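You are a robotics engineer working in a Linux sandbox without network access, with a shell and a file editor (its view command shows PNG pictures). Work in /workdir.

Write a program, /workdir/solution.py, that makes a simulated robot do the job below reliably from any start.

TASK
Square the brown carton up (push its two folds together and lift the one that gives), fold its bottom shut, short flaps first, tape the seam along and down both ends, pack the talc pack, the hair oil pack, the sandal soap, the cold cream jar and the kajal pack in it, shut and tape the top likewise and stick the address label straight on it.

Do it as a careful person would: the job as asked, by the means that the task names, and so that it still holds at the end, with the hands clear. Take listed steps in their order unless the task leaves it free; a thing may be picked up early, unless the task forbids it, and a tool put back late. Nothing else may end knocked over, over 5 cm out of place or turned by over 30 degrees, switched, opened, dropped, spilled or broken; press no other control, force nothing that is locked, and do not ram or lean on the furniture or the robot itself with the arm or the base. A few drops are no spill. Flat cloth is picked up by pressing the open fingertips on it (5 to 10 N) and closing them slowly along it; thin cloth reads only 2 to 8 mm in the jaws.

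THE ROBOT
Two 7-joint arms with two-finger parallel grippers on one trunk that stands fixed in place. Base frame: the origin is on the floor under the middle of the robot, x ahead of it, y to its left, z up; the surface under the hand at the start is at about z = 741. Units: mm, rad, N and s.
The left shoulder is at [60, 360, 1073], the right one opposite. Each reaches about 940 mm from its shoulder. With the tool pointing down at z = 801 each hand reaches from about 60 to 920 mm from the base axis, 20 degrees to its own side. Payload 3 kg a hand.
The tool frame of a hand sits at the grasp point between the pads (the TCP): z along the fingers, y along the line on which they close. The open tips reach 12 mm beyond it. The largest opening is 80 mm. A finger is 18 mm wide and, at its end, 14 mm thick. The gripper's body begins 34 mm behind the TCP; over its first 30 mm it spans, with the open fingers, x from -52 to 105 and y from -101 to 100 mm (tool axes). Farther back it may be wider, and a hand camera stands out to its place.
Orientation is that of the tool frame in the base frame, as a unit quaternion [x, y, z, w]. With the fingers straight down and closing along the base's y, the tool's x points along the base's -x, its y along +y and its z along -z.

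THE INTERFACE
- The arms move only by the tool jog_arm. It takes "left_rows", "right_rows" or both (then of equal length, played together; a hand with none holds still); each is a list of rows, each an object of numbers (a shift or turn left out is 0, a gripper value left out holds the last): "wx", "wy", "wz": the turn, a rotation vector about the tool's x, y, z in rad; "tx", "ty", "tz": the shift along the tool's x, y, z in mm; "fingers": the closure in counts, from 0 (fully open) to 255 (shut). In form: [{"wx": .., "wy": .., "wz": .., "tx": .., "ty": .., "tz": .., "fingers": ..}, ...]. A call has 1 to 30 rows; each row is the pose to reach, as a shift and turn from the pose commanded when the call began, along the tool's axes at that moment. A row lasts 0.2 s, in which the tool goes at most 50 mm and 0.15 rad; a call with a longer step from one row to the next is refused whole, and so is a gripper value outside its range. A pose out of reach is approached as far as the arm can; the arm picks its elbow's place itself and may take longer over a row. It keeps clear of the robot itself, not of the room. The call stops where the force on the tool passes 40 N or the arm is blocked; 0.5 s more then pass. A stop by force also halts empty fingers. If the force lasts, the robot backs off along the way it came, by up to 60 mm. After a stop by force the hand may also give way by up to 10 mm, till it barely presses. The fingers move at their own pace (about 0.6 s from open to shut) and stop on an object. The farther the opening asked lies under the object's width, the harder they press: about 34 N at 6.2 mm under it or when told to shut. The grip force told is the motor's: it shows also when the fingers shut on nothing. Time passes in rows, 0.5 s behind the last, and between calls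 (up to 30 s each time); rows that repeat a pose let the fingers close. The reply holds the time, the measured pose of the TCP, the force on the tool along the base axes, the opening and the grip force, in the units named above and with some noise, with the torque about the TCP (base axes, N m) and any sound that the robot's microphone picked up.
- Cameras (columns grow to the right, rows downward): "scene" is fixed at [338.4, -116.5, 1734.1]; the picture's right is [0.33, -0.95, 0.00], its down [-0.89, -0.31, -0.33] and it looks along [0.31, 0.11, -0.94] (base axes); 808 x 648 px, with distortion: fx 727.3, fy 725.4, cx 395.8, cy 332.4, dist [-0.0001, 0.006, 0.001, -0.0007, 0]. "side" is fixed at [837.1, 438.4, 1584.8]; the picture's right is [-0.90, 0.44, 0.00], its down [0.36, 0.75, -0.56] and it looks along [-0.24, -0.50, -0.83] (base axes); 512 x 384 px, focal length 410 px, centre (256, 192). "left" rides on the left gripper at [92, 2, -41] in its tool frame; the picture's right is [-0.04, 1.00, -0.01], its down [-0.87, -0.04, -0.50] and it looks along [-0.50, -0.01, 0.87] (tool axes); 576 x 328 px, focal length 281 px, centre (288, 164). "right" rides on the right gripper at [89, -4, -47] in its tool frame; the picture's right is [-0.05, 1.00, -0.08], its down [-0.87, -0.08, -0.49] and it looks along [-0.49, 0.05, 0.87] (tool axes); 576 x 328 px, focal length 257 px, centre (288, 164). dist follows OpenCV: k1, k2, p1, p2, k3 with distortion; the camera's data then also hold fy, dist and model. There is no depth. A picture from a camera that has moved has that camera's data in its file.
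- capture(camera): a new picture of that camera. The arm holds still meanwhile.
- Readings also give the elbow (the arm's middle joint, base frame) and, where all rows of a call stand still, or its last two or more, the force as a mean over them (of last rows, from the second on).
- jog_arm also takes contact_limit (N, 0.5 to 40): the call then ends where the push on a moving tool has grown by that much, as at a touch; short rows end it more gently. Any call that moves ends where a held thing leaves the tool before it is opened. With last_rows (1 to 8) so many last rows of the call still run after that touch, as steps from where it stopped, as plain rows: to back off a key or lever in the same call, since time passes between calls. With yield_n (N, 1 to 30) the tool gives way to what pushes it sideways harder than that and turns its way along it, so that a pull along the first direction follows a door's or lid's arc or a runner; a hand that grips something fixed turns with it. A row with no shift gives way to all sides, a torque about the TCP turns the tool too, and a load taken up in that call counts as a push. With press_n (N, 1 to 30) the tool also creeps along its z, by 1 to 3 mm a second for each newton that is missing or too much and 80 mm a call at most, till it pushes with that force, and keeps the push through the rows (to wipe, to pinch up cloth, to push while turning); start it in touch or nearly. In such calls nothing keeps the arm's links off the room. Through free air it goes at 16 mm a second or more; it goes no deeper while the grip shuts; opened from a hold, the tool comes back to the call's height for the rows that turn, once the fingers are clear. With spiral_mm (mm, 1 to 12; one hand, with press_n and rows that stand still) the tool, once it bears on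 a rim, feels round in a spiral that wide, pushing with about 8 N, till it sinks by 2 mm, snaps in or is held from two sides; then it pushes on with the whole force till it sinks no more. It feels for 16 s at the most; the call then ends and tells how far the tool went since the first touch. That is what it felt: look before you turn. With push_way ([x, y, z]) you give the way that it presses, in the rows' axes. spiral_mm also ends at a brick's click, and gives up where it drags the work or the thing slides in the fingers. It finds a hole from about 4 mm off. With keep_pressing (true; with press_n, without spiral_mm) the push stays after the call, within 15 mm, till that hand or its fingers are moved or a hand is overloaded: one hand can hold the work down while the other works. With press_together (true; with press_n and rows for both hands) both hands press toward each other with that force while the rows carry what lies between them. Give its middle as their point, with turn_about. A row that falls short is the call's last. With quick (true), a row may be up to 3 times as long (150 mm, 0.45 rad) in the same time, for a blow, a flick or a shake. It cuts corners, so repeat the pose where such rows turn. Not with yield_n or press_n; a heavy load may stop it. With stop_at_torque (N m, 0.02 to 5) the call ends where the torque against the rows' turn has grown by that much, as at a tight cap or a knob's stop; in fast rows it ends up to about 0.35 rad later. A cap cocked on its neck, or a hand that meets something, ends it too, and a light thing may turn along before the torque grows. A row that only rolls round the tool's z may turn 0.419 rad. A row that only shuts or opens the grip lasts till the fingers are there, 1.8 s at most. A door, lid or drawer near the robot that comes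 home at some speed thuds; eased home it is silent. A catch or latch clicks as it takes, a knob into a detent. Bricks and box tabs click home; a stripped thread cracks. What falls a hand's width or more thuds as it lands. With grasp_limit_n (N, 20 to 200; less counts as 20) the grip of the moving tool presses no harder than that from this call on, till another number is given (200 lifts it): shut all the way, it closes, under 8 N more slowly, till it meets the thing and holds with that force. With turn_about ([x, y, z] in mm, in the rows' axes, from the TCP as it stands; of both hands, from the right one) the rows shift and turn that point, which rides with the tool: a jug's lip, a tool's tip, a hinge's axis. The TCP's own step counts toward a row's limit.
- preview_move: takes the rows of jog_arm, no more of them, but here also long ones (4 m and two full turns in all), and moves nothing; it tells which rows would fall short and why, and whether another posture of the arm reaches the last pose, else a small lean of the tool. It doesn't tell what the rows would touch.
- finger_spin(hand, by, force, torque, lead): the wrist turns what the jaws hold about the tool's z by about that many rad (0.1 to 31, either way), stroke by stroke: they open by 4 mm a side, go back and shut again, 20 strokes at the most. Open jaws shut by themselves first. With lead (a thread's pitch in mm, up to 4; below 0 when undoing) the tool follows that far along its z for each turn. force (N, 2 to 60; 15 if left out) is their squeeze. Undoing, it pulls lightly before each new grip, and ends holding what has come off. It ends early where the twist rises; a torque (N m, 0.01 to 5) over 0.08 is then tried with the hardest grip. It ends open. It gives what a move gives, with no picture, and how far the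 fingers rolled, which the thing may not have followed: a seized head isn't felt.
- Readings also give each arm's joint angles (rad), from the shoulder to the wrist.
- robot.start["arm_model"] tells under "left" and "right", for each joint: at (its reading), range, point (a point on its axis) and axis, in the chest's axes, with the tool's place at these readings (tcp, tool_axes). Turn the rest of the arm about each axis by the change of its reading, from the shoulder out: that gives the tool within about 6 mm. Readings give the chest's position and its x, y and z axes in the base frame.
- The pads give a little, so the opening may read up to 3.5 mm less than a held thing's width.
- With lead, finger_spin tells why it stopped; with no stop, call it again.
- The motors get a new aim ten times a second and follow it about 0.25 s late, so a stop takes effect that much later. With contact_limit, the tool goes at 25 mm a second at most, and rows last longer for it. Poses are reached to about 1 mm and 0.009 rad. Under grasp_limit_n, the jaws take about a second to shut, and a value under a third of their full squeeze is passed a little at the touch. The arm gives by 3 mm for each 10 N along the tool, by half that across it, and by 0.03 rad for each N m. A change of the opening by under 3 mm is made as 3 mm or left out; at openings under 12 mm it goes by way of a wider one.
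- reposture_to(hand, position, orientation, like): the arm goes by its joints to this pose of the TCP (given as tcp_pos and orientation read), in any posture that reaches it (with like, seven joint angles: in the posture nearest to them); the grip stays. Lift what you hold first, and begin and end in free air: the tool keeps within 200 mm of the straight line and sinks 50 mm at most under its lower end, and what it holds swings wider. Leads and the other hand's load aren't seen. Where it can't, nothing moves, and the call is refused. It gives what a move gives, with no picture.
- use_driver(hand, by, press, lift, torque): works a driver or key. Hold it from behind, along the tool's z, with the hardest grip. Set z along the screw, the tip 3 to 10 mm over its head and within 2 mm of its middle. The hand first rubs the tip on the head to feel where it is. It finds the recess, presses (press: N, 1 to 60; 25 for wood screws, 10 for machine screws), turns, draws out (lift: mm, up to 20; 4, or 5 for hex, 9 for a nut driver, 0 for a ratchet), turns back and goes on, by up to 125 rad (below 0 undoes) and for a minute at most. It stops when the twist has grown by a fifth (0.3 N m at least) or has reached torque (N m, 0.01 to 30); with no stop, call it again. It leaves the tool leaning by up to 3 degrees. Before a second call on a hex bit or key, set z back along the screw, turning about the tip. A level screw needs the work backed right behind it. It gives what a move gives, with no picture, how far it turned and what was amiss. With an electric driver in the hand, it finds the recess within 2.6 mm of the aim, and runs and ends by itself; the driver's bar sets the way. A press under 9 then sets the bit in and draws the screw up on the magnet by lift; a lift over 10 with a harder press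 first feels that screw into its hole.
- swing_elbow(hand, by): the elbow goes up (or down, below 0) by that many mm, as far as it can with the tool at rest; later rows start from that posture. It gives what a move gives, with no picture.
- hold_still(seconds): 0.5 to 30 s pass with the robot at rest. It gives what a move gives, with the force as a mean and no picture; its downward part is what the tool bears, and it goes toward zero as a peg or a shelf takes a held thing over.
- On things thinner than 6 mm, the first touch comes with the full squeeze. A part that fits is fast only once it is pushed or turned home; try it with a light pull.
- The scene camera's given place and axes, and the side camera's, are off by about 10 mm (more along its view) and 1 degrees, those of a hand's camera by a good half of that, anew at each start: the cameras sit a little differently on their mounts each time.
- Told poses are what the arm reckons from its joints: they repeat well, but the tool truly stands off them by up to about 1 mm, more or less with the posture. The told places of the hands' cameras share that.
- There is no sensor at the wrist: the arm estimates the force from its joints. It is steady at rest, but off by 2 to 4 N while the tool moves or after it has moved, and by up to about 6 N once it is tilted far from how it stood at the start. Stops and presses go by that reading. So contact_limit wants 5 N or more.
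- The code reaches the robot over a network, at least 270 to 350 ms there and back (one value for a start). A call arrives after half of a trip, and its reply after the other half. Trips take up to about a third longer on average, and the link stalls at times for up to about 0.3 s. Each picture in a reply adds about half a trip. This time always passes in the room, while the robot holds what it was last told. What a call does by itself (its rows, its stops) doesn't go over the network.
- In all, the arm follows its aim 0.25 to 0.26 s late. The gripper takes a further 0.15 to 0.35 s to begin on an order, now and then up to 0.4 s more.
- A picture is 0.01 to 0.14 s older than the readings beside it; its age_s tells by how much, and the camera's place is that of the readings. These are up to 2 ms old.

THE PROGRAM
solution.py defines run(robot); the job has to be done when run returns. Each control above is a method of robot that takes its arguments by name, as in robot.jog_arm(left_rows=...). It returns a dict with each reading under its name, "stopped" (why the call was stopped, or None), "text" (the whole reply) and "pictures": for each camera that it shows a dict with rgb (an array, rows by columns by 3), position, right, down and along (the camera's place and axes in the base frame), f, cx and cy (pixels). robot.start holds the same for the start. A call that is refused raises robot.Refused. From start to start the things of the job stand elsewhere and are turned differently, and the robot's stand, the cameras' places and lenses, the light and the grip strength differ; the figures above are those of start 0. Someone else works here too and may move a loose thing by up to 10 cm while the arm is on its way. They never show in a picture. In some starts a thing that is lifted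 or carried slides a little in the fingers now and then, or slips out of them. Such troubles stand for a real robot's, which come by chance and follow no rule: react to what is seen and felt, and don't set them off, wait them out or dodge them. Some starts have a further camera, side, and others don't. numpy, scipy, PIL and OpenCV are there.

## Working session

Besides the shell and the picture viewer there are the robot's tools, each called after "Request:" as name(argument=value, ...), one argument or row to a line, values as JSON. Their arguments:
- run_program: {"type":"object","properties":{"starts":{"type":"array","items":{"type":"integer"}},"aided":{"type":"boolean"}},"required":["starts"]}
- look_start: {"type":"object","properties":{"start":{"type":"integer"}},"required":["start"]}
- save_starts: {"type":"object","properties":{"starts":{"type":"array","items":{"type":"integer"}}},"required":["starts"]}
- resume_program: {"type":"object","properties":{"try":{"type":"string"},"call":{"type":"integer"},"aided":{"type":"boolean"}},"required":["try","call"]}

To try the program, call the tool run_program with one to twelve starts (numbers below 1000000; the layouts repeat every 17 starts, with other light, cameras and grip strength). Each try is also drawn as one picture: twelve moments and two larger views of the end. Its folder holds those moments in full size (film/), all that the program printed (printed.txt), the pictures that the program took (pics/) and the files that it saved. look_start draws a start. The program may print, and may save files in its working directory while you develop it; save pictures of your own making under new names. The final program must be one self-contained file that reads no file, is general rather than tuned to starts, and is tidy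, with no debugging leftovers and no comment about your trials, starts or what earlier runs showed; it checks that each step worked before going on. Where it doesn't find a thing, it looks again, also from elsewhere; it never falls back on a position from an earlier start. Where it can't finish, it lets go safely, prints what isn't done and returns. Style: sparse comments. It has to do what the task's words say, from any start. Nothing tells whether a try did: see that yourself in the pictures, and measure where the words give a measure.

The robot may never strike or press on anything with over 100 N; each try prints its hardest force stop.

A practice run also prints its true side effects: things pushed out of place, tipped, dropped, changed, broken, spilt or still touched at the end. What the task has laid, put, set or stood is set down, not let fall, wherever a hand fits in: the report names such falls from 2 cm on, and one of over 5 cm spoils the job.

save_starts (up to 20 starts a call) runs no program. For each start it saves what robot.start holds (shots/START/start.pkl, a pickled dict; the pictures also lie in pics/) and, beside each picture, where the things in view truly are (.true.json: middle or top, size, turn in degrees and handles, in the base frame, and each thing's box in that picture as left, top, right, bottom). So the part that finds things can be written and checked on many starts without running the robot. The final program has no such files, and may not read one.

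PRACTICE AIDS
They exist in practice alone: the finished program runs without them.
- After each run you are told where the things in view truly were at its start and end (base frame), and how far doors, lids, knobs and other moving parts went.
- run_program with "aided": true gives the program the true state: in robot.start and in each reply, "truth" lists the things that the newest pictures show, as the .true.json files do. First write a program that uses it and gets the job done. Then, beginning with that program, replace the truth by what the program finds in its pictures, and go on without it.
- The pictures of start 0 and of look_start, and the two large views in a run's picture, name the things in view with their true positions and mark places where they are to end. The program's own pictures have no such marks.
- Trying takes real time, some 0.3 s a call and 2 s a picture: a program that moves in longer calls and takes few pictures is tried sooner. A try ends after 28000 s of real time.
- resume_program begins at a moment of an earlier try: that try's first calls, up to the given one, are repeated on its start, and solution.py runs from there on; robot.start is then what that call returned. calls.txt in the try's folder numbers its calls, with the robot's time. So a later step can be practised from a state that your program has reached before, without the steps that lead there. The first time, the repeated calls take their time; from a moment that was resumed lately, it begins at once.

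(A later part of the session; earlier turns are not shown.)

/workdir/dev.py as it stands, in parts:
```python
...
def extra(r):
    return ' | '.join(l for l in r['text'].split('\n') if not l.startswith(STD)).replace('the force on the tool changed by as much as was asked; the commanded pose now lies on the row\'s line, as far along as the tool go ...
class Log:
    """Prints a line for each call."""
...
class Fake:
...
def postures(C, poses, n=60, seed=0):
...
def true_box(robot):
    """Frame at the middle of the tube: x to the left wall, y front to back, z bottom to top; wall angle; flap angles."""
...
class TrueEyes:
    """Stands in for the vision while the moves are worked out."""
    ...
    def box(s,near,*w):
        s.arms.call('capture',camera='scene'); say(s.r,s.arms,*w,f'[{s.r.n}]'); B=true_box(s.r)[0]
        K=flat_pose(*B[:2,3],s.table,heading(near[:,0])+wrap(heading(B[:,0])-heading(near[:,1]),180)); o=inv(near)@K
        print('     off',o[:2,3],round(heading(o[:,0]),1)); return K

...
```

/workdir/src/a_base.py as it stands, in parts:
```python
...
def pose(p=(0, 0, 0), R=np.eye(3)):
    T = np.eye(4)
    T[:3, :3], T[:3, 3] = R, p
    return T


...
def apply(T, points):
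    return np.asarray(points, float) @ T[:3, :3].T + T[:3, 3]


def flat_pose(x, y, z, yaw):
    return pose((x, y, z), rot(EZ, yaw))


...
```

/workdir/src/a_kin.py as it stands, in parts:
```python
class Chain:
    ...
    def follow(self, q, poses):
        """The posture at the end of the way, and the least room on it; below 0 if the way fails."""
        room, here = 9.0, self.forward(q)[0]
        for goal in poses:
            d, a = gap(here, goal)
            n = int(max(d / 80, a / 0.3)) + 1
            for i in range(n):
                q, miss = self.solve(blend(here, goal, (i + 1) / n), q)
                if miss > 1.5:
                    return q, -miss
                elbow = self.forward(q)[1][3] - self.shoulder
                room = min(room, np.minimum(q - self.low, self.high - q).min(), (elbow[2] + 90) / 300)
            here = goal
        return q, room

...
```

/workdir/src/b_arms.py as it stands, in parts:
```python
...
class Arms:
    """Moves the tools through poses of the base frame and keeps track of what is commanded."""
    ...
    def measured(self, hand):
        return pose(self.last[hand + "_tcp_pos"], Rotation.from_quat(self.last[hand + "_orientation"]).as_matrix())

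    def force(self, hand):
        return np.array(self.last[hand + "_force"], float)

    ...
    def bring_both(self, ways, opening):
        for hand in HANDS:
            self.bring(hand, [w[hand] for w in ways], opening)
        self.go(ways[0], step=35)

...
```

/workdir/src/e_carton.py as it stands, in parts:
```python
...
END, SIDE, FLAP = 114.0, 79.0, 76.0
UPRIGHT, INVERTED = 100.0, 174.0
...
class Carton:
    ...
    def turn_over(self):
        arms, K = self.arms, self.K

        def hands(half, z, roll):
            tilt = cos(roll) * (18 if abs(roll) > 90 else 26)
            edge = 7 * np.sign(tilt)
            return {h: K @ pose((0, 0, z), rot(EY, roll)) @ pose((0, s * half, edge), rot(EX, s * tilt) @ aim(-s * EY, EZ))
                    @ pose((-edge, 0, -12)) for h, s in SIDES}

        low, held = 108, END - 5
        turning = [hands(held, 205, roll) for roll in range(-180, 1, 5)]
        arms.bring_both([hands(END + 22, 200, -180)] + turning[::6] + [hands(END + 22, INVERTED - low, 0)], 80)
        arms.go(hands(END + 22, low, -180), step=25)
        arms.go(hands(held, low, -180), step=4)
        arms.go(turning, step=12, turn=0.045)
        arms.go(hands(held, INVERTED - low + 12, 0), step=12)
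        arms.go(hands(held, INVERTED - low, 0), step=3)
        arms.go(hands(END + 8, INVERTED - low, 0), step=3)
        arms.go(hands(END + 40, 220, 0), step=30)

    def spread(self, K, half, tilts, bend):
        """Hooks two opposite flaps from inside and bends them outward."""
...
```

```bash
cd /workdir && cat src/f_tape.py dev.py && cat runs/054_start13/solution.py
```

```text
# ---------------------------------------------------------------- the tape gun
# Its frame lies in the middle of the handle, x toward the head, z up as it lies.

HANDLE_Z = 29.0
ROLLER = pose((234, -32, 0))
TAPING_GRIP = pose((43, 0, 0), rot(EY, 9) @ DOWN)


class Gun:
    def __init__(self, arms, eyes):
        self.arms, self.eyes = arms, eyes
        self.G = self.home = None

    def take(self, grip, then):
        arms = self.arms
        self.G = G = self.eyes.gun(self.G)
        arms.bring("right", [G @ grip] + then, 50)
        arms.go({"right": shifted(G @ grip, 45 * EZ)})
        arms.go({"right": G @ grip}, step=5, contact_limit=12)
        if not 17 < arms.grip("right", 0, grasp_limit_n=200) < 27:
            raise Failed("the tape gun's handle isn't in the jaws")

    def lay(self, grip, goal):
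        arms = self.arms
        arms.go({"right": shifted(goal @ grip, 22 * EZ)}, step=22, turn=0.08)
        arms.move({"right": goal @ grip}, step=4, contact_limit=9)
        arms.grip("right", 55)
        arms.go({"right": shifted(goal @ grip, 70 * EZ)}, step=25)
        self.G = goal

    def shift(self, goal):
        grip = pose((45, 0, -3), rot(EX, -8) @ aim(-EZ, -EX))
        self.take(grip, [goal @ grip])
        self.arms.go({"right": shifted(self.G @ grip, 22 * EZ)}, step=10)
        self.lay(grip, goal)

    def tape(self, K):
        """One strip: up the right end, along the seam and down the left end. K lies on the carton's top."""
        arms, park = self.arms, self.G

        def roller(y, z, angle):
            x = -cos(angle) * EY - sin(angle) * EZ
            return K @ pose((0, y, z), np.column_stack([x, np.cross(-EX, x), -EX])) @ inv(ROLLER) @ TAPING_GRIP

        def straddle(z):
            return K @ pose((0, 68, z), rot(EZ, -15) @ rot(EX, 48) @ aim(-EY, -EZ)) @ pose((-9, 0, -12))

        def anchor(z):
            return K @ pose((62, 0, z), rot(EZ, -90) @ rot(EX, 48) @ aim(-EY, -EZ)) @ pose((-9, 0, -12))

        rips = 0

        def roll(*places):
            nonlocal rips
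            arms.heard = []
            arms.go({"right": [roller(*p) for p in places]}, step=6, turn=0.06)
            rips += arms.heard.count("rip")

        def stick(place, stations, depth, deepest, more):
            """Rolls from station to station, pressing deeper wherever no tape is heard to come off."""
            for station in stations:
                before = rips
                roll(place(station, depth))
                while rips == before and depth < deepest:
                    depth += more
                    roll(place(station, depth))
                print("   tape", round(station), depth, rips, arms.force("right").round(), end="")
            return depth

        def hold(place):
            free = arms.force("left")[2]
            arms.go({"left": place(-8)}, step=6)
            push = arms.force("left")[2] - free
            arms.go({"left": place(-8 - np.clip(24 - push, 0, 18) / 1.7)}, step=3); print("   hold", push, arms.force("left"))

        stroke = [roller(-145, -45, 95), roller(-END, 12, 95), roller(END, 12, 65), roller(126, -45, 28)]
        self.take(TAPING_GRIP, [])
        arms.bring("left", [straddle(0), anchor(0)], 80)
        arms.go({"left": straddle(75)})
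        hold(straddle)
        arms.bring("right", [roller(-145, 30, 92)] + stroke, step=25, turn=0.08)
        arms.go({"right": stroke[0]}, step=20)
        depth = stick(lambda z, d: (-126 + d, z, 95), (-44, -28, -9), 1, 12, 1.5)
        roll((-126 + depth, -2, 95), (-123, 7, 95), (-120, 11, 95), (-END, 14, 95))
        top = lambda y, d: (y, 12 - d, np.interp(y, (0, 100), (95, 70)))
        stations = np.linspace(-105, 105, 12)
        depth = stick(top, stations[:4], -1, 8, 0.8)
        arms.go({"left": [straddle(25), anchor(25)]}, step=20)
        hold(anchor)
        stick(top, stations[4:], depth, 8, 0.8)
        roll((END, 13, 58), (122, 10, 46), (126, 3, 36))
        depth = stick(lambda z, d: (126 - d, z, 28), (-9, -27, -43), 1, 12, 1.5)
        for angle in (34, 39, 44, 49, 54, 59):
            roll((126 - depth, -58, angle)); print("   cut", angle, arms.heard, arms.force("right"))
            if "snap" in arms.heard:
                break
        arms.go({"right": [roller(150, -50, 60), roller(150, 70, 70)]}, step=12)
        arms.go({"left": anchor(60)}, step=15)
        arms.bring("right", [park @ TAPING_GRIP], step=25, turn=0.08)
        self.lay(TAPING_GRIP, park)
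import glob, time, pickle, os, json
for _f in sorted(glob.glob('/workdir/src/*.py')):
    exec(compile(open(_f).read(), _f, 'exec'))
np.set_printoptions(precision=1, suppress=True, linewidth=200)
STD = ('stops so far','taken','time_s','left_','right_','chest','left joints','right joints')
def extra(r):
    return ' | '.join(l for l in r['text'].split('\n') if not l.startswith(STD)).replace('the force on the tool changed by as much as was asked; the commanded pose now lies on the row\'s line, as far along as the tool got','touch')
class Log:
    """Prints a line for each call."""
    def __init__(s, robot, quiet=False):
        s.r = robot; s.start = robot.start;
        if 'arm_model' not in s.start: s.start = {**s.start, 'arm_model': pickle.load(open('/workdir/shots/0/start.pkl','rb'))['arm_model']}
        if 'left_tcp_pos' not in s.start: s.start = {**s.start, **robot.hold_still(seconds=0.5)}
        s.Refused = robot.Refused; s.n = 0; s.T = {}; s.quiet = quiet; s.trace=None; s.frame=np.eye(4)
        s.note(robot.start)
    def note(s, r):
        s.seen = [t['name'] for t in r.get('truth') or []]
        for t in r.get('truth') or []: s.T[t['name']] = t
    def __getattr__(s, name):
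        f = getattr(s.r, name)
        def g(**k):
            r = f(**k); s.n += 1; s.note(r)
            hs = [h for h in HANDS if h+'_rows' in k or k.get('hand') == h] or ([] if name == 'capture' else HANDS)
            if s.trace and name!='capture' and s.trace[0]<=s.n<=s.trace[1]: s.line(r)
            if s.quiet==2 or s.quiet and not extra(r): return r
            if name == 'preview_move': print(f'  [{s.n}] preview', r['text']); return r
            print(f"  [{s.n}] {r.get('time_s')} {name} {k.get('camera','')}", *[f"{h[0].upper()} {np.array(r[h+'_tcp_pos'])} F{np.array(r[h+'_force'])} w{r[h+'_grip_width']}" for h in hs], 'STOP' if r['stopped'] else '', extra(r), flush=True)
            return r
        return g
    def line(s, r):
        B,a,fl=true_box(s); Fi=inv(s.frame); f=lambda v:' '.join(f'{x:.0f}' for x in v)
        o=[f'[{s.n}]']+[f"{h[0].upper()} {f(apply(Fi,r[h+'_tcp_pos']))} F {f(Fi[:3,:3]@r[h+'_force'])} |" for h in HANDS]+[f'a={a:.0f}']
        if B is not None: B=Fi@B; o+=[f(B[:3,3]),f'yaw{heading(B[:3,0]):.0f} xz{deg(np.arcsin(B[2,0])):.0f} zz{deg(np.arcsin(np.clip(B[2,2],-1,1))):.0f}']
        print(*o,' '.join(f'{k}{v}' for k,v in sorted(fl.items()) if abs(v)>1),'STOP' if r['stopped'] else '',*re.findall(r"heard: (.*)", r["text"]),flush=True)
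    def wall(s):
        for n in s.seen:
            if n.endswith('wall'): return 180-s.T[n]['now'] if 'back' in n else s.T[n]['now']
    def carton(s, *more):
        o = []
        for n in s.seen:
            t = s.T[n]
            if 'now' in t: o.append(f"{''.join(w[0] for w in n.split()[2:])}={t['now']:.0f}")
            elif n in ('brown carton',) or 'tape' in n or n in more: o.append(f"[{n} {t.get('centre', t.get('top'))} yaw {t.get('yaw')} tilt {t.get('tilt')} {t.get('handles','')}]")
        print('   truth:', *o)
def load(png):
    d = json.load(open(png[:-4]+'.json')); d['rgb'] = cv2.imread(png)[..., ::-1]
    return View(d, png[:-4].split('_')[-1])
def save(name, rgb): cv2.imwrite(name, np.ascontiguousarray(rgb[..., ::-1]))
def planimg(v, F, x0, x1, y0, y1, s=3, g=20):
    """x to the right, y up"""
    im = np.ascontiguousarray(v.plan(F, np.arange(x0, x1, 1/s), np.arange(y1, y0, -1/s))[0].transpose(1,0,2))
    for x in range(int(np.ceil(x0/g))*g, int(x1), g):
        cv2.putText(im, str(x), (int((x-x0)*s)-8, 10), 0, 0.33, (255,255,0), 1)
        for y in range(int(np.ceil(y0/g))*g, int(y1), g):
            cv2.circle(im, (int((x-x0)*s), int((y1-y)*s)), 1, (0,255,255), -1)
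    for y in range(int(np.ceil(y0/g))*g, int(y1), g): cv2.putText(im, str(y), (0, int((y1-y)*s)+4), 0, 0.33, (255,255,0), 1)
    return im
def mount(robot, A, h):
    return inv(pose(robot.start[h+'_tcp_pos'], Rotation.from_quat(robot.start[h+'_orientation']).as_matrix())) @ View(robot.start['pictures'][h]).T
def campose(Tc, at, d, up, dist):
    z = unit(d); dn = -unit(np.array(up)-z*(z@np.array(up)))
    return pose(np.array(at) - z*dist, np.column_stack([np.cross(dn,z),dn,z])) @ inv(Tc)

class Fake:
    def __init__(s,i): s.start=pickle.load(open(f'/workdir/shots/{i}/start.pkl','rb'))
def truth0(i):
    T={}
    for f in glob.glob(f'/workdir/shots/{i}/pics/*.true.json'):
        for t in json.load(open(f))['things']: T[t['name']]=t
    return T
def postures(C, poses, n=60, seed=0):
    rng=np.random.default_rng(seed); out=[]
    for _ in range(n):
        q=rng.uniform(C.low*.7,C.high*.7); q[0]*=.6; q[2]*=.7
        q,m=C.solve(poses[0],q,60)
        if m>1: continue
        for k in range(8): q,m=C.solve(poses[0],q)
        qe,room=C.follow(q,poses)
        out.append((room,q,qe,C.forward(q)[1][3],C.forward(qe)[1][3]))
    return sorted(out,key=lambda o:-o[0])
def repo(A,h,poses):
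    o=[o for o in postures(A.chain[h],poses,40) if min(o[3][2],o[4][2])>1090]
    q0=A.joints(h)
    o.sort(key=lambda o:-min(o[0],.4)+.03*np.abs(o[1]-q0).sum())
    T=poses[0]
    r=A.call('reposture_to',hand=h,position=T[:3,3].tolist(),orientation=Rotation.from_matrix(T[:3,:3]).as_quat().tolist(),like=o[0][1].tolist())
    A.cmd[h]=T
    print('   posture',round(o[0][0],2),o[0][1],'got',A.joints(h))
def repo(A,h,poses,zmin=1090,n=40):
    C=A.chain[h]
    o=[o for o in postures(C,poses,n) if min(o[3][2],o[4][2])>zmin]
    q0=A.joints(h)
    o.sort(key=lambda o:-min(o[0],.4)+.03*np.abs(o[1]-q0).sum())
    goto_q(A,h,o[0][1],poses[0])
    print('   posture',round(o[0][0],2),o[0][1],'got',A.joints(h))
def goto_q(A,h,q1,T1,depth=0):
    C=A.chain[h]
    try:
        A.call('reposture_to',hand=h,position=T1[:3,3].tolist(),orientation=Rotation.from_matrix(T1[:3,:3]).as_quat().tolist(),like=q1.tolist())
        A.cmd[h]=T1
    except A.robot.Refused as e:
        print('   refused',depth,e)
        if depth>2: raise
        qm=(A.joints(h)+q1)/2
        Tm=C.forward(qm)[0]; print('   mid was at',Tm[:3,3])
        Tm[:3,3]=(A.cmd[h][:3,3]+T1[:3,3])/2+(0,0,40)
        qm,miss=C.solve(Tm,qm,40)
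        goto_q(A,h,qm,C.forward(qm)[0],depth+1); goto_q(A,h,q1,T1,depth+1)
def true_box(robot):
    """Frame at the middle of the tube: x to the left wall, y front to back, z bottom to top; wall angle; flap angles."""
    T={n:robot.T[n] for n in robot.seen}; a=robot.wall()
    if a is None: a=getattr(robot,'_a',90) if '_a' in robot.__dict__ else 90
    robot.__dict__['_a']=a
    d=np.array([-np.cos(rad(a)),np.sin(rad(a)),0]); n=np.array([d[1],-d[0],0])
    C={'front':-75*d-2*EY,'back':75*d+2*EY,'left':110*EX+2*n,'right':-110*EX-2*n}
    N={'front':-EY,'back':EY,'left':n,'right':-n}
    P,Q,fl=[],[],{}
    for w,c in C.items():
        t=T.get('brown carton' if w=='front' else f'brown carton {w} wall')
        if t: P.append(c);Q.append(t['centre'])
        for e,s in (('top',1),('bottom',-1)):
            t=T.get(f'brown carton {w} {e} flap')
            if t:
                p=c+s*EZ*(48 if w in('front','back') else 44); P+=[p,p+38*(s*EZ*np.cos(rad(t['now']))-N[w]*np.sin(rad(t['now'])))]; Q+=[t['pivot'],t['centre']]; fl[w[0]+e[0]]=round(t['now'])
    if len(P)<3: return None,a,fl
    P,Q=np.array(P),np.array(Q); R=Rotation.align_vectors(Q-Q.mean(0),P-P.mean(0))[0].as_matrix()
    return pose(Q.mean(0)-R@P.mean(0),R),a,fl
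def say(robot,A,*w):
    B,a,fl=true_box(robot)
    print(*w,'L',A.force('left'),'R',A.force('right'),f'a={a:.0f}',*(() if B is None else (B[:3,3].round().astype(int),f'yaw{heading(B[:3,0]):.0f} xz{deg(np.arcsin(B[2,0])):.0f} zz{deg(np.arcsin(B[2,2])):.0f}')),' '.join(f'{k}{v}' for k,v in sorted(fl.items()) if v),flush=True)

class TrueEyes:
    """Stands in for the vision while the moves are worked out."""
    def __init__(s, arms): s.arms=arms; s.r=arms.robot; s.table=s.r.T['brown carton']['foot_top_z'][0] if 'brown carton' in s.r.T else None
    def flat(s):
        A=s.arms
        if A.cmd['right'][2,3]<900: A.go({'right':shifted(A.cmd['right'],(0,0,230))})
        A.call('capture',camera='right')
        if 'brown carton' not in s.r.seen: A.call('capture',camera='side')
        t=s.r.T['brown carton']; F=flat_pose(*t['centre'][:2],s.table,t['yaw']+90)@pose((0,-75,0)); print('flat',F[:2,3],round(heading(F[:,0]))); return F
    def gun(s,near):
        A=s.arms
        A.bring('right',[pose((660,-600,s.table+320),DOWN)] if near is None else [pose((min(near[0,3]-70,700),near[1,3],s.table+320),DOWN)]); A.call('capture',camera='right')
        if 'red tape gun' not in s.r.seen: print('gun not seen',s.r.seen); return near
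        t=s.r.T['red tape gun']; print('gun',t['handles'][0],t['yaw']); return flat_pose(*t['handles'][0],t['yaw'])
    def box(s,near,*w):
        s.arms.call('capture',camera='scene'); say(s.r,s.arms,*w,f'[{s.r.n}]'); B=true_box(s.r)[0]
        K=flat_pose(*B[:2,3],s.table,heading(near[:,0])+wrap(heading(B[:,0])-heading(near[:,1]),180)); o=inv(near)@K
        print('     off',o[:2,3],round(heading(o[:,0]),1)); return K

def rooms(make, hands=HANDS, Ws=((635,-280,748),(680,-280,730)), w=8):
    A=Arms(Fake(0)); o=[]
    for h in hands:
        for W in Ws:
            way=make(flat_pose(*W,w)); way=[x[h] if isinstance(x,dict) else x for x in way]
            q,r=A.chain[h].posture([A.above(h,way[0])]+way,A.joints(h)); o.append(f'{h[0]}{r:.2f}(q7 {q[6]:.1f})')
    return ' '.join(o)
import sys; sys.path.insert(0,'/workdir')
from dev import *
def run(robot):
    robot = Log(robot, 2); A = Arms(robot); E=TrueEyes(A); E.table=733; C=Carton(A,E); G=Gun(A,E)
    W=flat_pose(665,-280,E.table,8); robot.frame=W
    C.K=flat_pose(650,-280,733,82); G.G=flat_pose(650,-690,762,5); E.gun=lambda near:near
    try:
        G.tape(C.K@pose((0,0,INVERTED))); E.box(C.K,'taped')
        C.slide(W,INVERTED); E.box(W,'back')
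        robot.trace=(robot.n+5,robot.n+22)
        C.turn_over(); robot.trace=None; C.K=E.box(W,'turned')
        C.spread(C.K,END,(72,78),70); C.K=E.box(C.K,'short')
        C.spread(C.K@flat_pose(0,0,0,90),SIDE,(62,84),70); C.K=E.box(C.K,'long')
    except Failed as e: print('FAILED',robot.n,e,extra(A.last))
```

```bash
cd /workdir && cat > solution.py <<'EOF'
import sys; sys.path.insert(0,'/workdir')
from dev import *
def run(robot):
    robot = Log(robot, 2); A = Arms(robot); E=TrueEyes(A); E.table=733; C=Carton(A,E); G=Gun(A,E)
    W=flat_pose(665,-280,E.table,8); robot.frame=W
    try:
        K=E.box(W,'back')
        def hands(half, z, tilt, roll=-180):
            tilt=-tilt; edge = -7
            return {h: K @ pose((0, 0, z), rot(EY, roll)) @ pose((0, s * half, edge), rot(EX, s * tilt) @ aim(-s * EY, EZ))
                    @ pose((-edge, 0, -12)) for h, s in SIDES}
        A.bring_both([hands(END+22,200,18),hands(END,130,18)],80)
        for tilt,op in ((18,80),(18,64),(12,80),(12,64),(7,80),(26,64),(26,30)):
            A.go(hands(END+8,130,tilt),opening=op,step=20); f0={h:A.force(h) for h in HANDS}
            A.go(hands(END-5,130,tilt),step=4); f1={h:A.force(h)-f0[h] for h in HANDS}
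            A.go(hands(END-5,145,tilt),step=3); f2={h:A.force(h)-f0[h] for h in HANDS}
            B=true_box(robot)[0]
            print(tilt,op,f1['left'],f1['right'],'lift',f2['left'],f2['right'],'z',round(B[2,3]-733,1),[round(apply(inv(K),A.measured(h)[:3,3])[1]-apply(inv(K),A.cmd[h][:3,3])[1],1) for h in HANDS])
            A.go(hands(END-5,130,tilt),step=3)
            A.go(hands(END+8,130,tilt),step=4)
    except Failed as e: print('FAILED',robot.n,e,extra(A.last))
EOF
```

```text
(no output)
```

Request:
resume_program(
  try="054_start13",
  call=185,
  aided=true,
)

```text
start 13: the program ran to its end; ended at 517 s after 42 calls; force stops 0; side effects: none; picture: runs/056_start13/film.png
truly, at the start (base frame, mm): brown carton middle [754.0, -189.0, 735.0], turned -78.0 degrees; talc pack middle [846.0, -1.0, 747.0], turned -8.0 degrees; brown carton inside top [713.0, -198.0, 811.0], turned -78.0 degrees; hair oil pack middle [584.0, 14.0, 750.0], turned 125.0 degrees; sandal soap middle [597.0, 115.0, 746.0], turned 62.0 degrees; cold cream jar middle [683.0, 210.0, 751.0], turned -65.0 degrees; kajal pack middle [746.0, -17.0, 742.0], turned -84.0 degrees; address label middle [827.0, 122.0, 808.0], turned -84.0 degrees; brown carton front bottom flap middle [670.0, -207.0, 735.0], turned to 0.0 degrees (shut 90.0, open 0.0); brown carton left bottom flap middle [666.0, -172.0, 741.0], turned to 0.0 degrees (shut 90.0, open 0.0); brown carton back bottom flap middle [701.0, -353.0, 744.0], turned to 0.0 degrees (shut 90.0, open 0.0); brown carton right bottom flap middle [712.0, -387.0, 737.0], turned to -0.0 degrees (shut 90.0, open 0.0); label feeder middle [853.0, 125.0, 770.0], turned -84.0 degrees; brown carton left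 wall middle [747.0, -155.0, 741.0], turned to 2.0 degrees (shut 90.0, open 0.0); brown carton back wall middle [785.0, -336.0, 744.0], turned to 178.0 degrees (shut 90.0, open 0.0); brown carton left top flap middle [828.0, -138.0, 741.0], turned to 0.0 degrees (shut 90.0, open 0.0)
truly, at the end (base frame, mm): brown carton middle [594.0, -290.0, 857.0], turned -79.0 degrees; talc pack middle [846.0, -1.0, 747.0], turned -8.0 degrees; brown carton inside top [669.0, -276.0, 899.0], turned -79.0 degrees; hair oil pack middle [584.0, 14.0, 750.0], turned 125.0 degrees; sandal soap middle [597.0, 115.0, 746.0], turned 62.0 degrees; cold cream jar middle [683.0, 210.0, 751.0], turned -65.0 degrees; kajal pack middle [746.0, -17.0, 742.0], turned -84.0 degrees; address label middle [827.0, 122.0, 808.0], turned -84.0 degrees; brown carton left wall middle [649.0, -169.0, 857.0], turned to 87.4 degrees (shut 90.0, open 0.0); brown carton right wall middle [691.0, -389.0, 857.0], turned to 87.4 degrees (shut 90.0, open 0.0); brown carton left bottom flap middle [655.0, -207.0, 901.0], turned to 89.8 degrees (shut 90.0, open 0.0); brown carton right bottom flap middle [685.0, -351.0, 901.0], turned to 89.8 degrees (shut 90.0, open 0.0); brown carton left top flap middle [649.0, -169.0, 774.0], turned to -0.0 degrees (shut 90.0, open 0.0); brown carton right top flap middle [691.0, -389.0, 774.0], turned to -0.0 degrees (shut 90.0, open 0.0); brown carton front bottom flap middle [632.0, -283.0, 905.0], turned to 90.1 degrees (shut 90.0, open 0.0); brown carton back bottom flap middle [709.0, -275.0, 905.0], turned to 90.1 degrees (shut 90.0, open 0.0)
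truly, parts that move: brown carton front bottom flap turns from 90 (shut) to 0 (open) degrees: 0 at the start, 0 to 90.3 on the way, 90.1 at the end; brown carton left bottom flap turns from 90 (shut) to 0 (open) degrees: 0 at the start, 0 to 90 on the way, 89.8 at the end; brown carton back bottom flap turns from 90 (shut) to 0 (open) degrees: 0 at the start, 0 to 90.3 on the way, 90.1 at the end; brown carton right bottom flap turns from 90 (shut) to 0 (open) degrees: -0 at the start, -0 to 90 on the way, 89.8 at the end; brown carton left wall turns from 90 (shut) to 0 (open) degrees: 2 at the start, 2 to 87.4 on the way, 87.4 at the end; brown carton back wall turns from 90 (shut) to 0 (open) degrees: 178 at the start, 92.6 to 178 on the way, 92.6 at the end; brown carton left top flap turns from 90 (shut) to 0 (open) degrees: 0 at the start, 0 to 0 on the way, -0 at the end; brown carton back top flap turns from 90 (shut) to 0 (open) degrees: 0.3 at the start, 0.3 to 0.3 on the way, 0.3 at the end
back [1] L [-1.9 -0.7  0.8] R [-0.9 -1.6  3.5] a=87 [ 664 -280  857] yaw98 xz0 zz-90 bb90 fb90 lb90 rb90
     off [-0.8  0.2] 0.3
18 80 [-1.6 10.9  1.1] [  1.5 -10.6  -0.4] lift [-1.6  9.9 -0.9] [  2.5 -11.3  -0.4] z 123.9 [np.float64(3.7), np.float64(-6.6)]
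18 64 [-2.  11.1  0.3] [  2.2 -11.9   0. ] lift [-1.8 12.2 -0.9] [  1.6 -11.8   0.7] z 123.9 [np.float64(3.5), np.float64(-7.0)]
12 80 [-1.3  7.9  0.8] [ 0.2 -9.8 -0.2] lift [-2.2  9.1 -1.5] [  1.3 -10.5  -0.7] z 138.1 [np.float64(3.9), np.float64(-6.1)]
12 64 [-3.2 10.7  0. ] [  2.2 -10.4  -1.7] lift [-2.2 11.2 -2.9] [  2.5 -10.7  -2.6] z 138.7 [np.float64(3.7), np.float64(-6.0)]
7 80 [-3.4 11.3  0.9] [  3.7 -10.4   0.6] lift [-2.5 11.2 -3.3] [  2.2 -10.5   0.1] z 138.1 [np.float64(3.8), np.float64(-6.1)]
26 64 [-0.4 12.4  2.6] [  1.8 -10.5   1. ] lift [-1.2 11.8  0.6] [  1.7 -11.5  -0.1] z 123.9 [np.float64(4.2), np.float64(-6.4)]
26 30 [-0.7 13.   0.8] [  1.  -11.3  -1. ] lift [-0.2 11.2  0.1] [ 0.6 -9.3 -0.9] z 123.9 [np.float64(4.4), np.float64(-6.5)]
```

```bash
cd /workdir
python - <<'EOF'
from dev import *
np.set_printoptions(precision=2)
A=Arms(Fake(0))
for h in HANDS: print(A.chain[h].low,A.chain[h].high)
EOF
grep -n "FAILED" -A3 runs/054_start13/printed.txt | cut -c1-900; cat runs/055_start13/printed.txt | cut -c1-400 | head -20
```

```text
[-2.86 -1.73 -2.86  0.55 -2.86 -0.58 -3.65] [2.86 1.73 2.86 3.04 2.86 3.12 2.08]
[-2.86 -1.73 -2.86  0.55 -2.86 -0.58 -3.65] [2.86 1.73 2.86 3.04 2.86 3.12 2.08]
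19:FAILED 84 a move was stopped: out of reach left hand out of reach, approached as far as the arm can: row 7 (row 7: joint 5, 6 at its end (1 is at the shoulder); short by 2.0 mm and 0.087 rad)
[[  -0.8    0.6    0.   651.8]
 [   0.1    0.1   -1.  -155.6]
 [  -0.6   -0.8   -0.1  943.4]
 [   0.     0.     0.     1. ]] [[  -0.7   -0.6   -0.3  684.8]
 [  -0.3   -0.1    1.  -402.9]
 [  -0.6    0.8   -0.1  942.2]
 [   0.     0.     0.     1. ]] [0.3, -0.43, 0.34] [-0.18, -0.62, -0.23] .689, 1.827, -1.295]
right_elbow: [320.1, -533.0, 1168.9]
left joints allow a turn about the tool's z of: [2.967, -3.491]
right joints allow a turn about the tool's z of: [3.491, -2.793]
chest position: [-0.2, 0.1, 1073.1]
chest axes: [[1.0, 0.0, 0.0003], [0.0, 1.0, -0.0001], [-0.0003, 0.0001, 1.0]]
```

```bash
cd /workdir && cat > /tmp/t.py <<'EOF'
import sys; sys.path.insert(0,'/workdir')
from dev import *
np.set_printoptions(precision=2)
A=Arms(Fake(0))
for K in (flat_pose(640,-280,745,8),flat_pose(680,-280,733,8)):
  for sg in (-1,1):
    def hands(half, z, roll):
        tilt = cos(roll) * 11
        edge = 7 * np.sign(tilt)
        return {h: K @ pose((0, 0, z), rot(EY, roll)) @ pose((0, s * half, edge), rot(EX, s * tilt) @ aim(-s * EY, EZ)) @ pose((-edge, 0, -12)) for h, s in SIDES}
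    way=[hands(END+22,200,sg*180),hands(END,100,sg*180)]+[hands(END,205,sg*r) for r in range(180,-1,-30)]+[hands(END,74,0)]
    for h in HANDS:
        w=[x[h] for x in way]; seen=[]
        for o in postures(A.chain[h],w,40):
            if o[0]>0 and all(np.abs(o[1]-s).max()>1.2 for s in seen):
                seen.append(o[1]); print(K[0,3],sg,h,round(o[0],2),o[1],o[2],o[3].round(),o[4].round())
EOF
python /tmp/t.py
```

```text
640.0 -1 left 0.69 [ 0.64  0.62 -0.07  1.78  2.03  0.98 -2.46] [0.4  0.95 0.25 1.58 1.97 0.88 0.48] [ 265.  215. 1282.] [ 331.  223. 1193.]
640.0 -1 left 0.39 [-0.32  1.15  1.22  1.75  1.33  0.24 -2.56] [-0.13  1.31  1.02  1.55  1.41  0.37  0.41] [ 369.  379. 1176.] [ 383.  332. 1111.]
640.0 -1 left 0.31 [-1.72 -0.97  2.11  1.85  2.47  1.42 -2.15] [-2.04 -1.05  2.52  1.64  2.44  1.29  0.75] [ 173.   89. 1215.] [ 242.  107. 1171.]
640.0 -1 left 0.01 [-0.45  1.63  1.35  1.87 -0.53 -0.   -1.16] [-0.16  1.36  1.08  1.56  1.34  0.32  0.42] [ 378.  424. 1037.] [ 385.  340. 1100.]
640.0 -1 left 0.0 [ 2.7  -1.56 -1.77  1.9  -0.12 -0.03 -1.5 ] [ 2.86 -1.62 -1.84  1.63  0.8   0.1   0.69] [ 380.  422. 1060.] [ 384.  371. 1035.]
640.0 -1 right 0.63 [-0.7   0.82  0.35  1.51  0.85  1.73 -2.33] [-0.42  1.01  0.03  1.43  1.01  1.74  0.61] [ 295. -520. 1233.] [ 346. -484. 1171.]
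640.0 -1 right 0.49 [ 0.14  1.   -0.85  1.46  1.53  2.26 -2.52] [ 0.12  1.2  -0.76  1.4   1.58  2.16  0.51] [ 362. -379. 1197.] [ 381. -378. 1131.]
640.0 -1 right 0.35 [ 1.89 -1.29 -1.95  1.57  0.14  1.44 -1.92] [ 2.27 -1.14 -2.5   1.48  0.55  1.48  0.82] [ 230. -633. 1130.] [ 300. -570. 1144.]
680.0 -1 left 0.6 [ 0.76  0.75 -0.27  1.64  2.07  1.08 -2.36] [0.51 1.04 0.08 1.41 1.98 0.95 0.6 ] [ 273.  187. 1250.] [ 331.  201. 1162.]
680.0 -1 left 0.42 [-0.2   1.1   1.06  1.62  1.29  0.38 -2.45] [-0.    1.29  0.85  1.39  1.39  0.5   0.55] [ 368.  351. 1180.] [ 379.  299. 1110.]
680.0 -1 left 0.33 [-1.86 -1.03  2.18  1.69  2.45  1.41 -2.13] [-2.11 -1.16  2.52  1.46  2.43  1.28  0.82] [ 209.   96. 1194.] [ 265.  114. 1137.]
680.0 -1 left 0.01 [-0.39  1.58  1.37  1.74 -0.04  0.08 -1.59] [-0.06  1.35  0.96  1.4   1.27  0.43  0.57] [ 383.  406. 1054.] [ 382.  312. 1095.]
680.0 -1 right 0.47 [-0.66  0.96  0.37  1.3   0.83  1.74 -2.26] [-0.41  1.16  0.05  1.19  1.02  1.76  0.7 ] [ 318. -522. 1191.] [ 357. -485. 1125.]
680.0 -1 right 0.37 [ 0.1   1.15 -0.89  1.25  1.71  2.29 -2.41] [ 0.04  1.31 -0.71  1.17  1.65  2.14  0.63] [ 375. -391. 1154.] [ 383. -402. 1094.]
680.0 -1 right 0.35 [ 2.11 -1.22 -2.16  1.34  0.33  1.54 -2.02] [ 2.36 -1.27 -2.51  1.23  0.53  1.54  0.88] [ 280. -592. 1140.] [ 322. -552. 1102.]
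```

```bash
cd /workdir && python - <<'EOF'
import re
p='src/a_kin.py'; s=open(p).read()
s=s.replace("(elbow[2] + 90) / 300)","(elbow[2] + 90) / 300,\n                           0.02 + abs(q[5]) / 2)")
open(p,'w').write(s)
p='src/e_carton.py'; s=open(p).read()
s=s.replace("tilt = cos(roll) * (18 if abs(roll) > 90 else 26)","tilt = 10 * cos(roll)").replace("low, held = 108, END - 5","low, held = 102, END - 5")
s=s.replace("hands(END + 22, INVERTED - low, 0)], 80)","hands(END + 22, INVERTED - low, 0)], 80)")
open(p,'w').write(s)
p='dev.py'; s=open(p).read()
s=s.replace("""        print(*o,' '.join(f'{k}{v}' for k,v in sorted(fl.items()) if abs(v)>1)""","""        if s.__dict__.get('q'): o+=[' '.join(f'{x:.1f}' for x in r[s.q+'_joint angles'])]
        print(*o,' '.join(f'{k}{v}' for k,v in sorted(fl.items()) if abs(v)>1 and not (k[1]=='b' and v>87))""")
open(p,'w').write(s)
EOF
cat > solution.py <<'EOF'
import sys; sys.path.insert(0,'/workdir')
from dev import *
def run(robot):
    robot = Log(robot, 2); A = Arms(robot); E=TrueEyes(A); E.table=733; C=Carton(A,E); G=Gun(A,E)
    W=flat_pose(665,-280,E.table,8); robot.frame=W; robot.q='left'
    try:
        C.K=E.box(W,'back')
        robot.trace=(robot.n+5,robot.n+22)
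        C.turn_over(); robot.trace=None; C.K=E.box(W,'turned')
        C.spread(C.K,END,(72,78),75); C.K=E.box(C.K,'short')
        C.spread(C.K@flat_pose(0,0,0,90),SIDE,(62,84),75); C.K=E.box(C.K,'long')
    except Failed as e: print('FAILED',robot.n,e,extra(A.last))
EOF
```

```text
(no output)
```

Request:
resume_program(
  try="054_start13",
  call=185,
  aided=true,
)

```text
start 13: the program ran to its end; ended at 523 s after 32 calls; force stops 0; side effects: none; picture: runs/057_start13/film.png
truly, at the start (base frame, mm): brown carton middle [754.0, -189.0, 735.0], turned -78.0 degrees; talc pack middle [846.0, -1.0, 747.0], turned -8.0 degrees; brown carton inside top [713.0, -198.0, 811.0], turned -78.0 degrees; hair oil pack middle [584.0, 14.0, 750.0], turned 125.0 degrees; sandal soap middle [597.0, 115.0, 746.0], turned 62.0 degrees; cold cream jar middle [683.0, 210.0, 751.0], turned -65.0 degrees; kajal pack middle [746.0, -17.0, 742.0], turned -84.0 degrees; address label middle [827.0, 122.0, 808.0], turned -84.0 degrees; brown carton front bottom flap middle [670.0, -207.0, 735.0], turned to 0.0 degrees (shut 90.0, open 0.0); brown carton left bottom flap middle [666.0, -172.0, 741.0], turned to 0.0 degrees (shut 90.0, open 0.0); brown carton back bottom flap middle [701.0, -353.0, 744.0], turned to 0.0 degrees (shut 90.0, open 0.0); brown carton right bottom flap middle [712.0, -387.0, 737.0], turned to -0.0 degrees (shut 90.0, open 0.0); label feeder middle [853.0, 125.0, 770.0], turned -84.0 degrees; brown carton left wall middle [747.0, -155.0, 741.0], turned to 2.0 degrees (shut 90.0, open 0.0); brown carton back wall middle [785.0, -336.0, 744.0], turned to 178.0 degrees (shut 90.0, open 0.0); brown carton left top flap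 middle [828.0, -138.0, 741.0], turned to 0.0 degrees (shut 90.0, open 0.0)
truly, at the end (base frame, mm): brown carton middle [739.0, -273.0, 783.0], turned -85.0 degrees; talc pack middle [846.0, -1.0, 747.0], turned -8.0 degrees; brown carton inside top [662.0, -279.0, 741.0], turned -85.0 degrees; hair oil pack middle [584.0, 14.0, 750.0], turned 125.0 degrees; sandal soap middle [597.0, 115.0, 746.0], turned 62.0 degrees; cold cream jar middle [683.0, 210.0, 751.0], turned -65.0 degrees; kajal pack middle [746.0, -17.0, 742.0], turned -84.0 degrees; address label middle [827.0, 122.0, 808.0], turned -84.0 degrees; brown carton right top flap middle [674.0, -414.0, 859.0], turned to -33.6 degrees (shut 90.0, open 0.0); brown carton front top flap middle [739.0, -273.0, 869.0], turned to 0.0 degrees (shut 90.0, open 0.0); brown carton back top flap middle [587.0, -291.0, 869.0], turned to 1.2 degrees (shut 90.0, open 0.0); brown carton right wall middle [671.0, -393.0, 783.0], turned to 87.6 degrees (shut 90.0, open 0.0); brown carton left top flap middle [651.0, -149.0, 859.0], turned to -34.2 degrees (shut 90.0, open 0.0); brown carton back wall middle [586.0, -291.0, 783.0], turned to 92.4 degrees (shut 90.0, open 0.0); brown carton right bottom flap middle [667.0, -355.0, 738.0], turned to 89.8 degrees (shut 90.0, open 0.0); brown carton back bottom flap middle [624.0, -288.0, 735.0], turned to 90.2 degrees (shut 90.0, open 0.0)
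truly, parts that move: brown carton front bottom flap turns from 90 (shut) to 0 (open) degrees: 0 at the start, 0 to 90.2 on the way, 90.2 at the end; brown carton left bottom flap turns from 90 (shut) to 0 (open) degrees: 0 at the start, 0 to 90 on the way, 89.8 at the end; brown carton back bottom flap turns from 90 (shut) to 0 (open) degrees: 0 at the start, 0 to 90.3 on the way, 90.2 at the end; brown carton right bottom flap turns from 90 (shut) to 0 (open) degrees: -0 at the start, -0 to 90 on the way, 89.8 at the end; brown carton left wall turns from 90 (shut) to 0 (open) degrees: 2 at the start, 2 to 87.6 on the way, 87.6 at the end; brown carton back wall turns from 90 (shut) to 0 (open) degrees: 178 at the start, 92.4 to 178 on the way, 92.4 at the end; brown carton left top flap turns from 90 (shut) to 0 (open) degrees: 0 at the start, -34.2 to 0 on the way, -34.2 at the end; brown carton right wall turns from 90 (shut) to 0 (open) degrees: 87.4 at the start, 87.4 to 87.6 on the way, 87.6 at the end
back [1] L [-1.9 -0.7  0.8] R [-0.9 -1.6  3.5] a=87 [ 664 -280  857] yaw98 xz0 zz-90 bb90 fb90 lb90 rb90
     off [-0.8  0.2] 0.3
[6] L -11 159 318 F -2 0 3 | R -13 -145 317 F -0 -3 6 | a=87 -1 0 124 yaw90 xz0 zz-90 0.8 0.5 -0.2 1.8 2.0 1.0 -2.3  
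[7] L -11 159 318 F -2 1 3 | R -13 -145 317 F -0 -3 5 | a=87 -1 0 124 yaw90 xz0 zz-90 0.8 0.5 -0.2 1.8 2.0 1.0 -2.3  
[8] L -2 149 203 F -2 1 3 | R -0 -148 202 F -1 -3 5 | a=87 -1 0 124 yaw90 xz0 zz-90 0.7 0.7 -0.2 1.7 2.1 1.1 -2.4  
[9] L -2 149 105 F -2 0 3 | R -1 -149 105 F -1 -3 6 | a=87 -1 0 124 yaw90 xz0 zz-90 0.7 0.9 -0.2 1.6 2.2 1.1 -2.5  
[10] L -2 126 104 F -5 13 3 | R 1 -129 104 F 4 -14 4 | a=87 0 -1 124 yaw91 xz-0 zz-90 0.7 1.0 -0.2 1.5 2.1 1.1 -2.5  
[11] L 1 126 207 F -5 12 7 | R 1 -128 204 F 2 -14 1 | a=88 19 -1 217 yaw90 xz1 zz-38 0.6 0.8 -0.1 1.6 2.0 1.2 -1.5  
[12] L 1 127 206 F 0 9 5 | R -2 -126 204 F -4 -11 3 | a=88 18 0 189 yaw89 xz1 zz39 0.5 0.7 0.1 1.7 2.2 1.0 -0.4  
[13] L 1 127 207 F 0 10 2 | R -2 -127 206 F -3 -12 5 | a=88 -2 0 181 yaw89 xz0 zz89 0.5 0.7 0.2 1.6 2.0 0.9 0.7  
[14] L 1 128 85 F -0 9 3 | R -2 -127 86 F -3 -12 5 | a=88 -2 1 60 yaw88 xz-0 zz89 0.5 1.0 0.1 1.5 2.0 0.9 0.5  
[15] L 1 127 76 F -0 10 8 | R -1 -127 75 F -3 -13 8 | a=88 -1 0 50 yaw89 xz0 zz90 0.5 1.0 0.1 1.5 2.0 0.9 0.5  
[16] L -1 135 74 F -2 -1 3 | R -0 -135 74 F -1 -3 5 | a=88 -1 0 50 yaw89 xz0 zz90 0.5 1.0 0.1 1.5 2.0 0.9 0.5  
[17] L -2 168 222 F -3 0 2 | R -0 -167 223 F -0 -3 6 | a=88 -1 0 50 yaw89 xz0 zz90 0.4 0.6 0.1 1.8 1.9 0.9 0.7  
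turned [18] L [-3.4  0.   1.6] R [ 0.3 -3.4  5.8] a=88 [ 663 -280  783] yaw97 xz0 zz90 bt1 lb90 rb90
     off [-1.5  0.3] -1.1
short [30] L [-1.3 -0.4 -0.5] R [-0.7 -1.4  2.1] a=88 [ 662 -282  783] yaw95 xz0 zz90 bt1 lt-34 rb90 rt-34
     off [-1.3 -1.6] -2.3
FAILED 32 a move was stopped: out of reach left hand out of reach, approached as far as the arm can: row 10 (row 10: the arm would meet the other arm; short by 5.0 mm and 0.07 rad)
```

View /workdir/runs/057_start13/film.png

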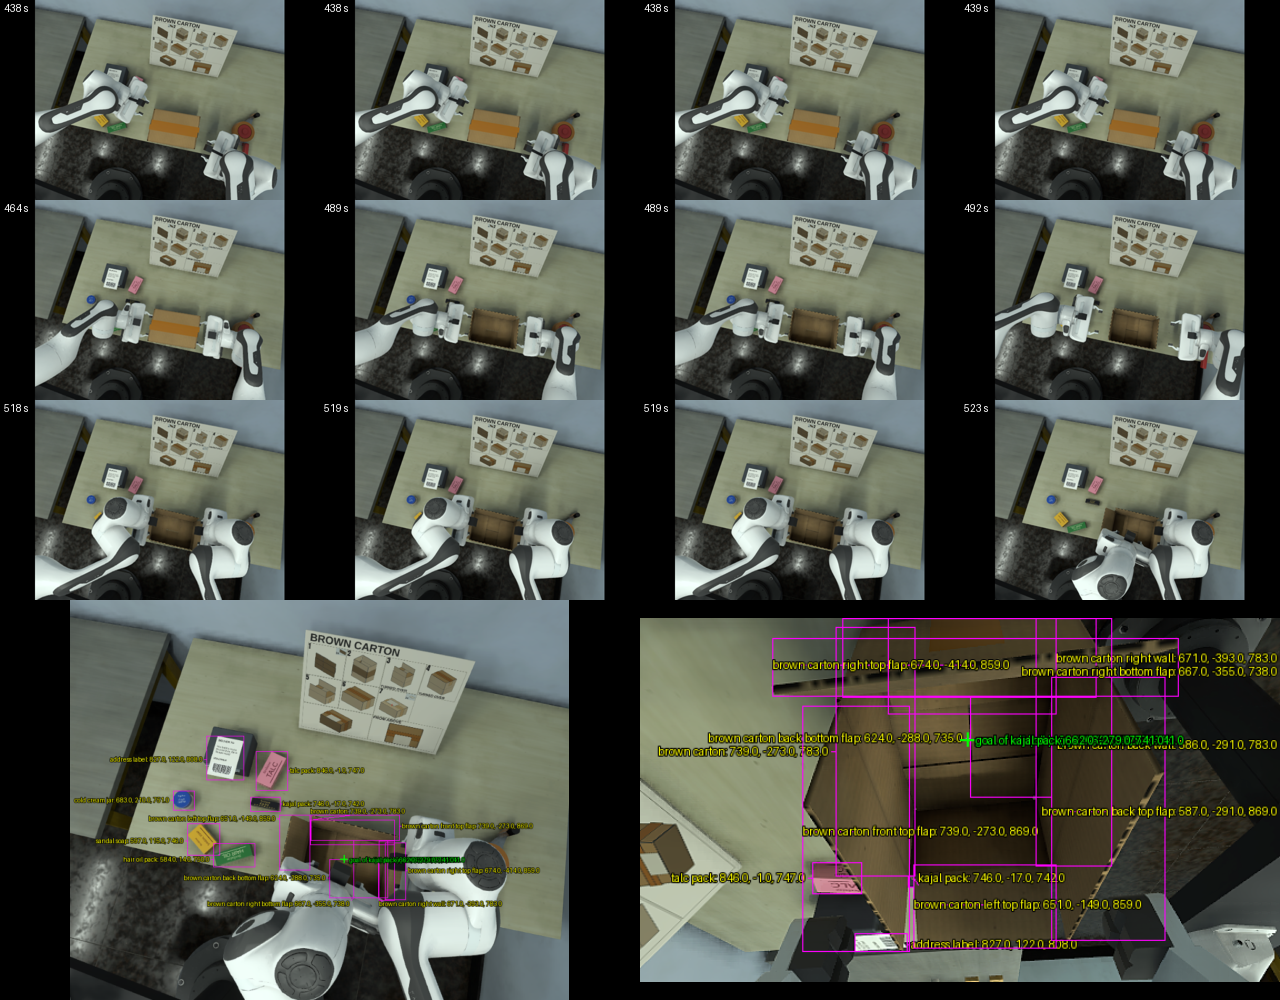

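```bash
cd /workdir; tail -18 runs/057_start13/calls.txt | cut -c1-100; cat exp/packopt.py; cat col.py
```

```text
200 487.6 s jog_arm
201 489.5 s jog_arm
202 491.7 s jog_arm
203 492.1 s capture
204 493.8 s jog_arm
205 497.2 s reposture_to
206 498.3 s jog_arm
207 500.0 s jog_arm
208 504.2 s reposture_to
209 505.2 s jog_arm
210 506.9 s jog_arm
211 508.5 s jog_arm
212 515.4 s jog_arm
213 516.5 s jog_arm
214 518.1 s jog_arm
215 518.5 s capture
216 520.0 s jog_arm
217 523.0 s jog_arm
import sys; sys.path.insert(0,'/workdir')
from dev import *
import itertools
def edges(x,y,z,n=9):
    P=[]
    for k in range(3):
        for c in itertools.product(*[(np.linspace(*v,n) if i==k else v) for i,v in enumerate((x,y,z))]): P.append(c)
    return np.array(P,float)
HP=np.vstack([edges((-19,19),(-101,100),(-100,-34),21),edges((80,105),(-14,14),(-80,-41)),edges((-52,-30),(-21,21),(-82,-40))]+[[(46*cos(a),46*sin(a),z) for a in range(0,360,30) for z in (-100,-130,-160,-190)]])
def wall(u,z,half,top,flare):
    du,dz=u-half,z-top
    r=du*sin(flare)+dz*cos(flare); n=-du*cos(flare)+dz*sin(flare)
    d=np.where(dz<0,-du,np.where(r<0,np.hypot(du,dz),n))
    return np.where(r>76,np.maximum(np.hypot(r-76,np.maximum(n,0)),d),d).min()
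def clearance(T,fl,fs):
    P=apply(T,HP)
    return [wall(P[:,0],P[:,2],75,96,fl),wall(-P[:,0],P[:,2],75,96,fl),wall(P[:,1],P[:,2],110,92,fs),wall(-P[:,1],P[:,2],110,92,fs)]
if __name__=='__main__':
  for fl,fs in ((30,30),(38,38),(45,45)):
    print(fl,fs)
    for name,y,base,w,h,fall in (('talc',2,10,52,28,10),('oil',-54,10,36,34,10),('jar',60,10,50,32,10),('soap',2,38,50,25,5),('kajal',-54,44,24,19,5)):
        best=[]
        for lean,roll,x in itertools.product(range(0,36,5),range(0,36,4),range(-30,40,4)):
            ro=roll*np.sign(y)
            zc=base+max(h/2+fall,h/2*cos(ro)+w/2*abs(sin(ro))+3)
            T=pose((x,y,zc),rot(EX,ro))@pose((0,0,h/2-2),rot(EY,-lean)@aim(-EZ,EX))
            c=clearance(T,fl,fs); best.append((min(c)+.2*min(c[:2])+.2*min(c[2:])-.1*roll-.1*lean,lean,roll,x,np.round(c),zc-base-h/2))
        print('  ',name,*max(best,key=lambda b:b[0])[1:])
"""Rough sphere models for clearance checks (development only)."""
import sys; sys.path.insert(0,'/workdir')
from dev import *
def seg(a,b,r,n=None):
    a,b=np.array(a,float),np.array(b,float); n=n or int(np.linalg.norm(a-b)/(r*.7))+2
    return np.c_[np.linspace(a,b,n),np.full(n,r)]
HANDS_=np.vstack([seg((0,-84,z),(0,84,z),20) for z in (-52,-68,-84)]+[seg((92,0,-54),(92,0,-72),17),seg((30,0,-90),(85,0,-80),10),seg((-40,-10,-52),(-40,-10,-72),14),seg((-40,10,-52),(-40,10,-72),14),seg((0,0,-135),(0,0,-250),48),seg((0,-60,-135),(0,-62,-135),28),seg((0,0,-30),(0,0,0),14)])
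GUN=np.vstack([seg((-55,0,0),(70,0,0),17)]+[seg((133+25*cos(a),26+25*sin(a),0),(133+25*cos(a),26+25*sin(a),0),32,1) for a in range(0,360,45)]+[seg((160,-20,z),(230,-28,z),16) for z in (-14,14)])
def put(T,S): return np.c_[apply(T,S[:,:3]),S[:,3]]
def arm(ch,q):
    T,p,ax=ch.forward(q)
    return np.vstack([seg(p[1],p[3],65),seg(p[3],p[5],60),seg(p[5]-60*ax[5],p[5]+60*ax[5],55),put(T,HANDS_)])
def clear(S1,S2): return (np.linalg.norm(S1[:,None,:3]-S2[None,:,:3],axis=2)-S1[:,None,3]-S2[None,:,3]).min()
def boxclear(S,T,half):
    p=np.abs(apply(inv(T),S[:,:3]))-half
    return (np.linalg.norm(np.maximum(p,0),axis=1)+np.minimum(p.max(1),0)-S[:,3]).min()
def track(ch,q,way):
    out=[]
    for w in way: q,r=ch.follow(q,[w]); out.append(q)
    return out
```

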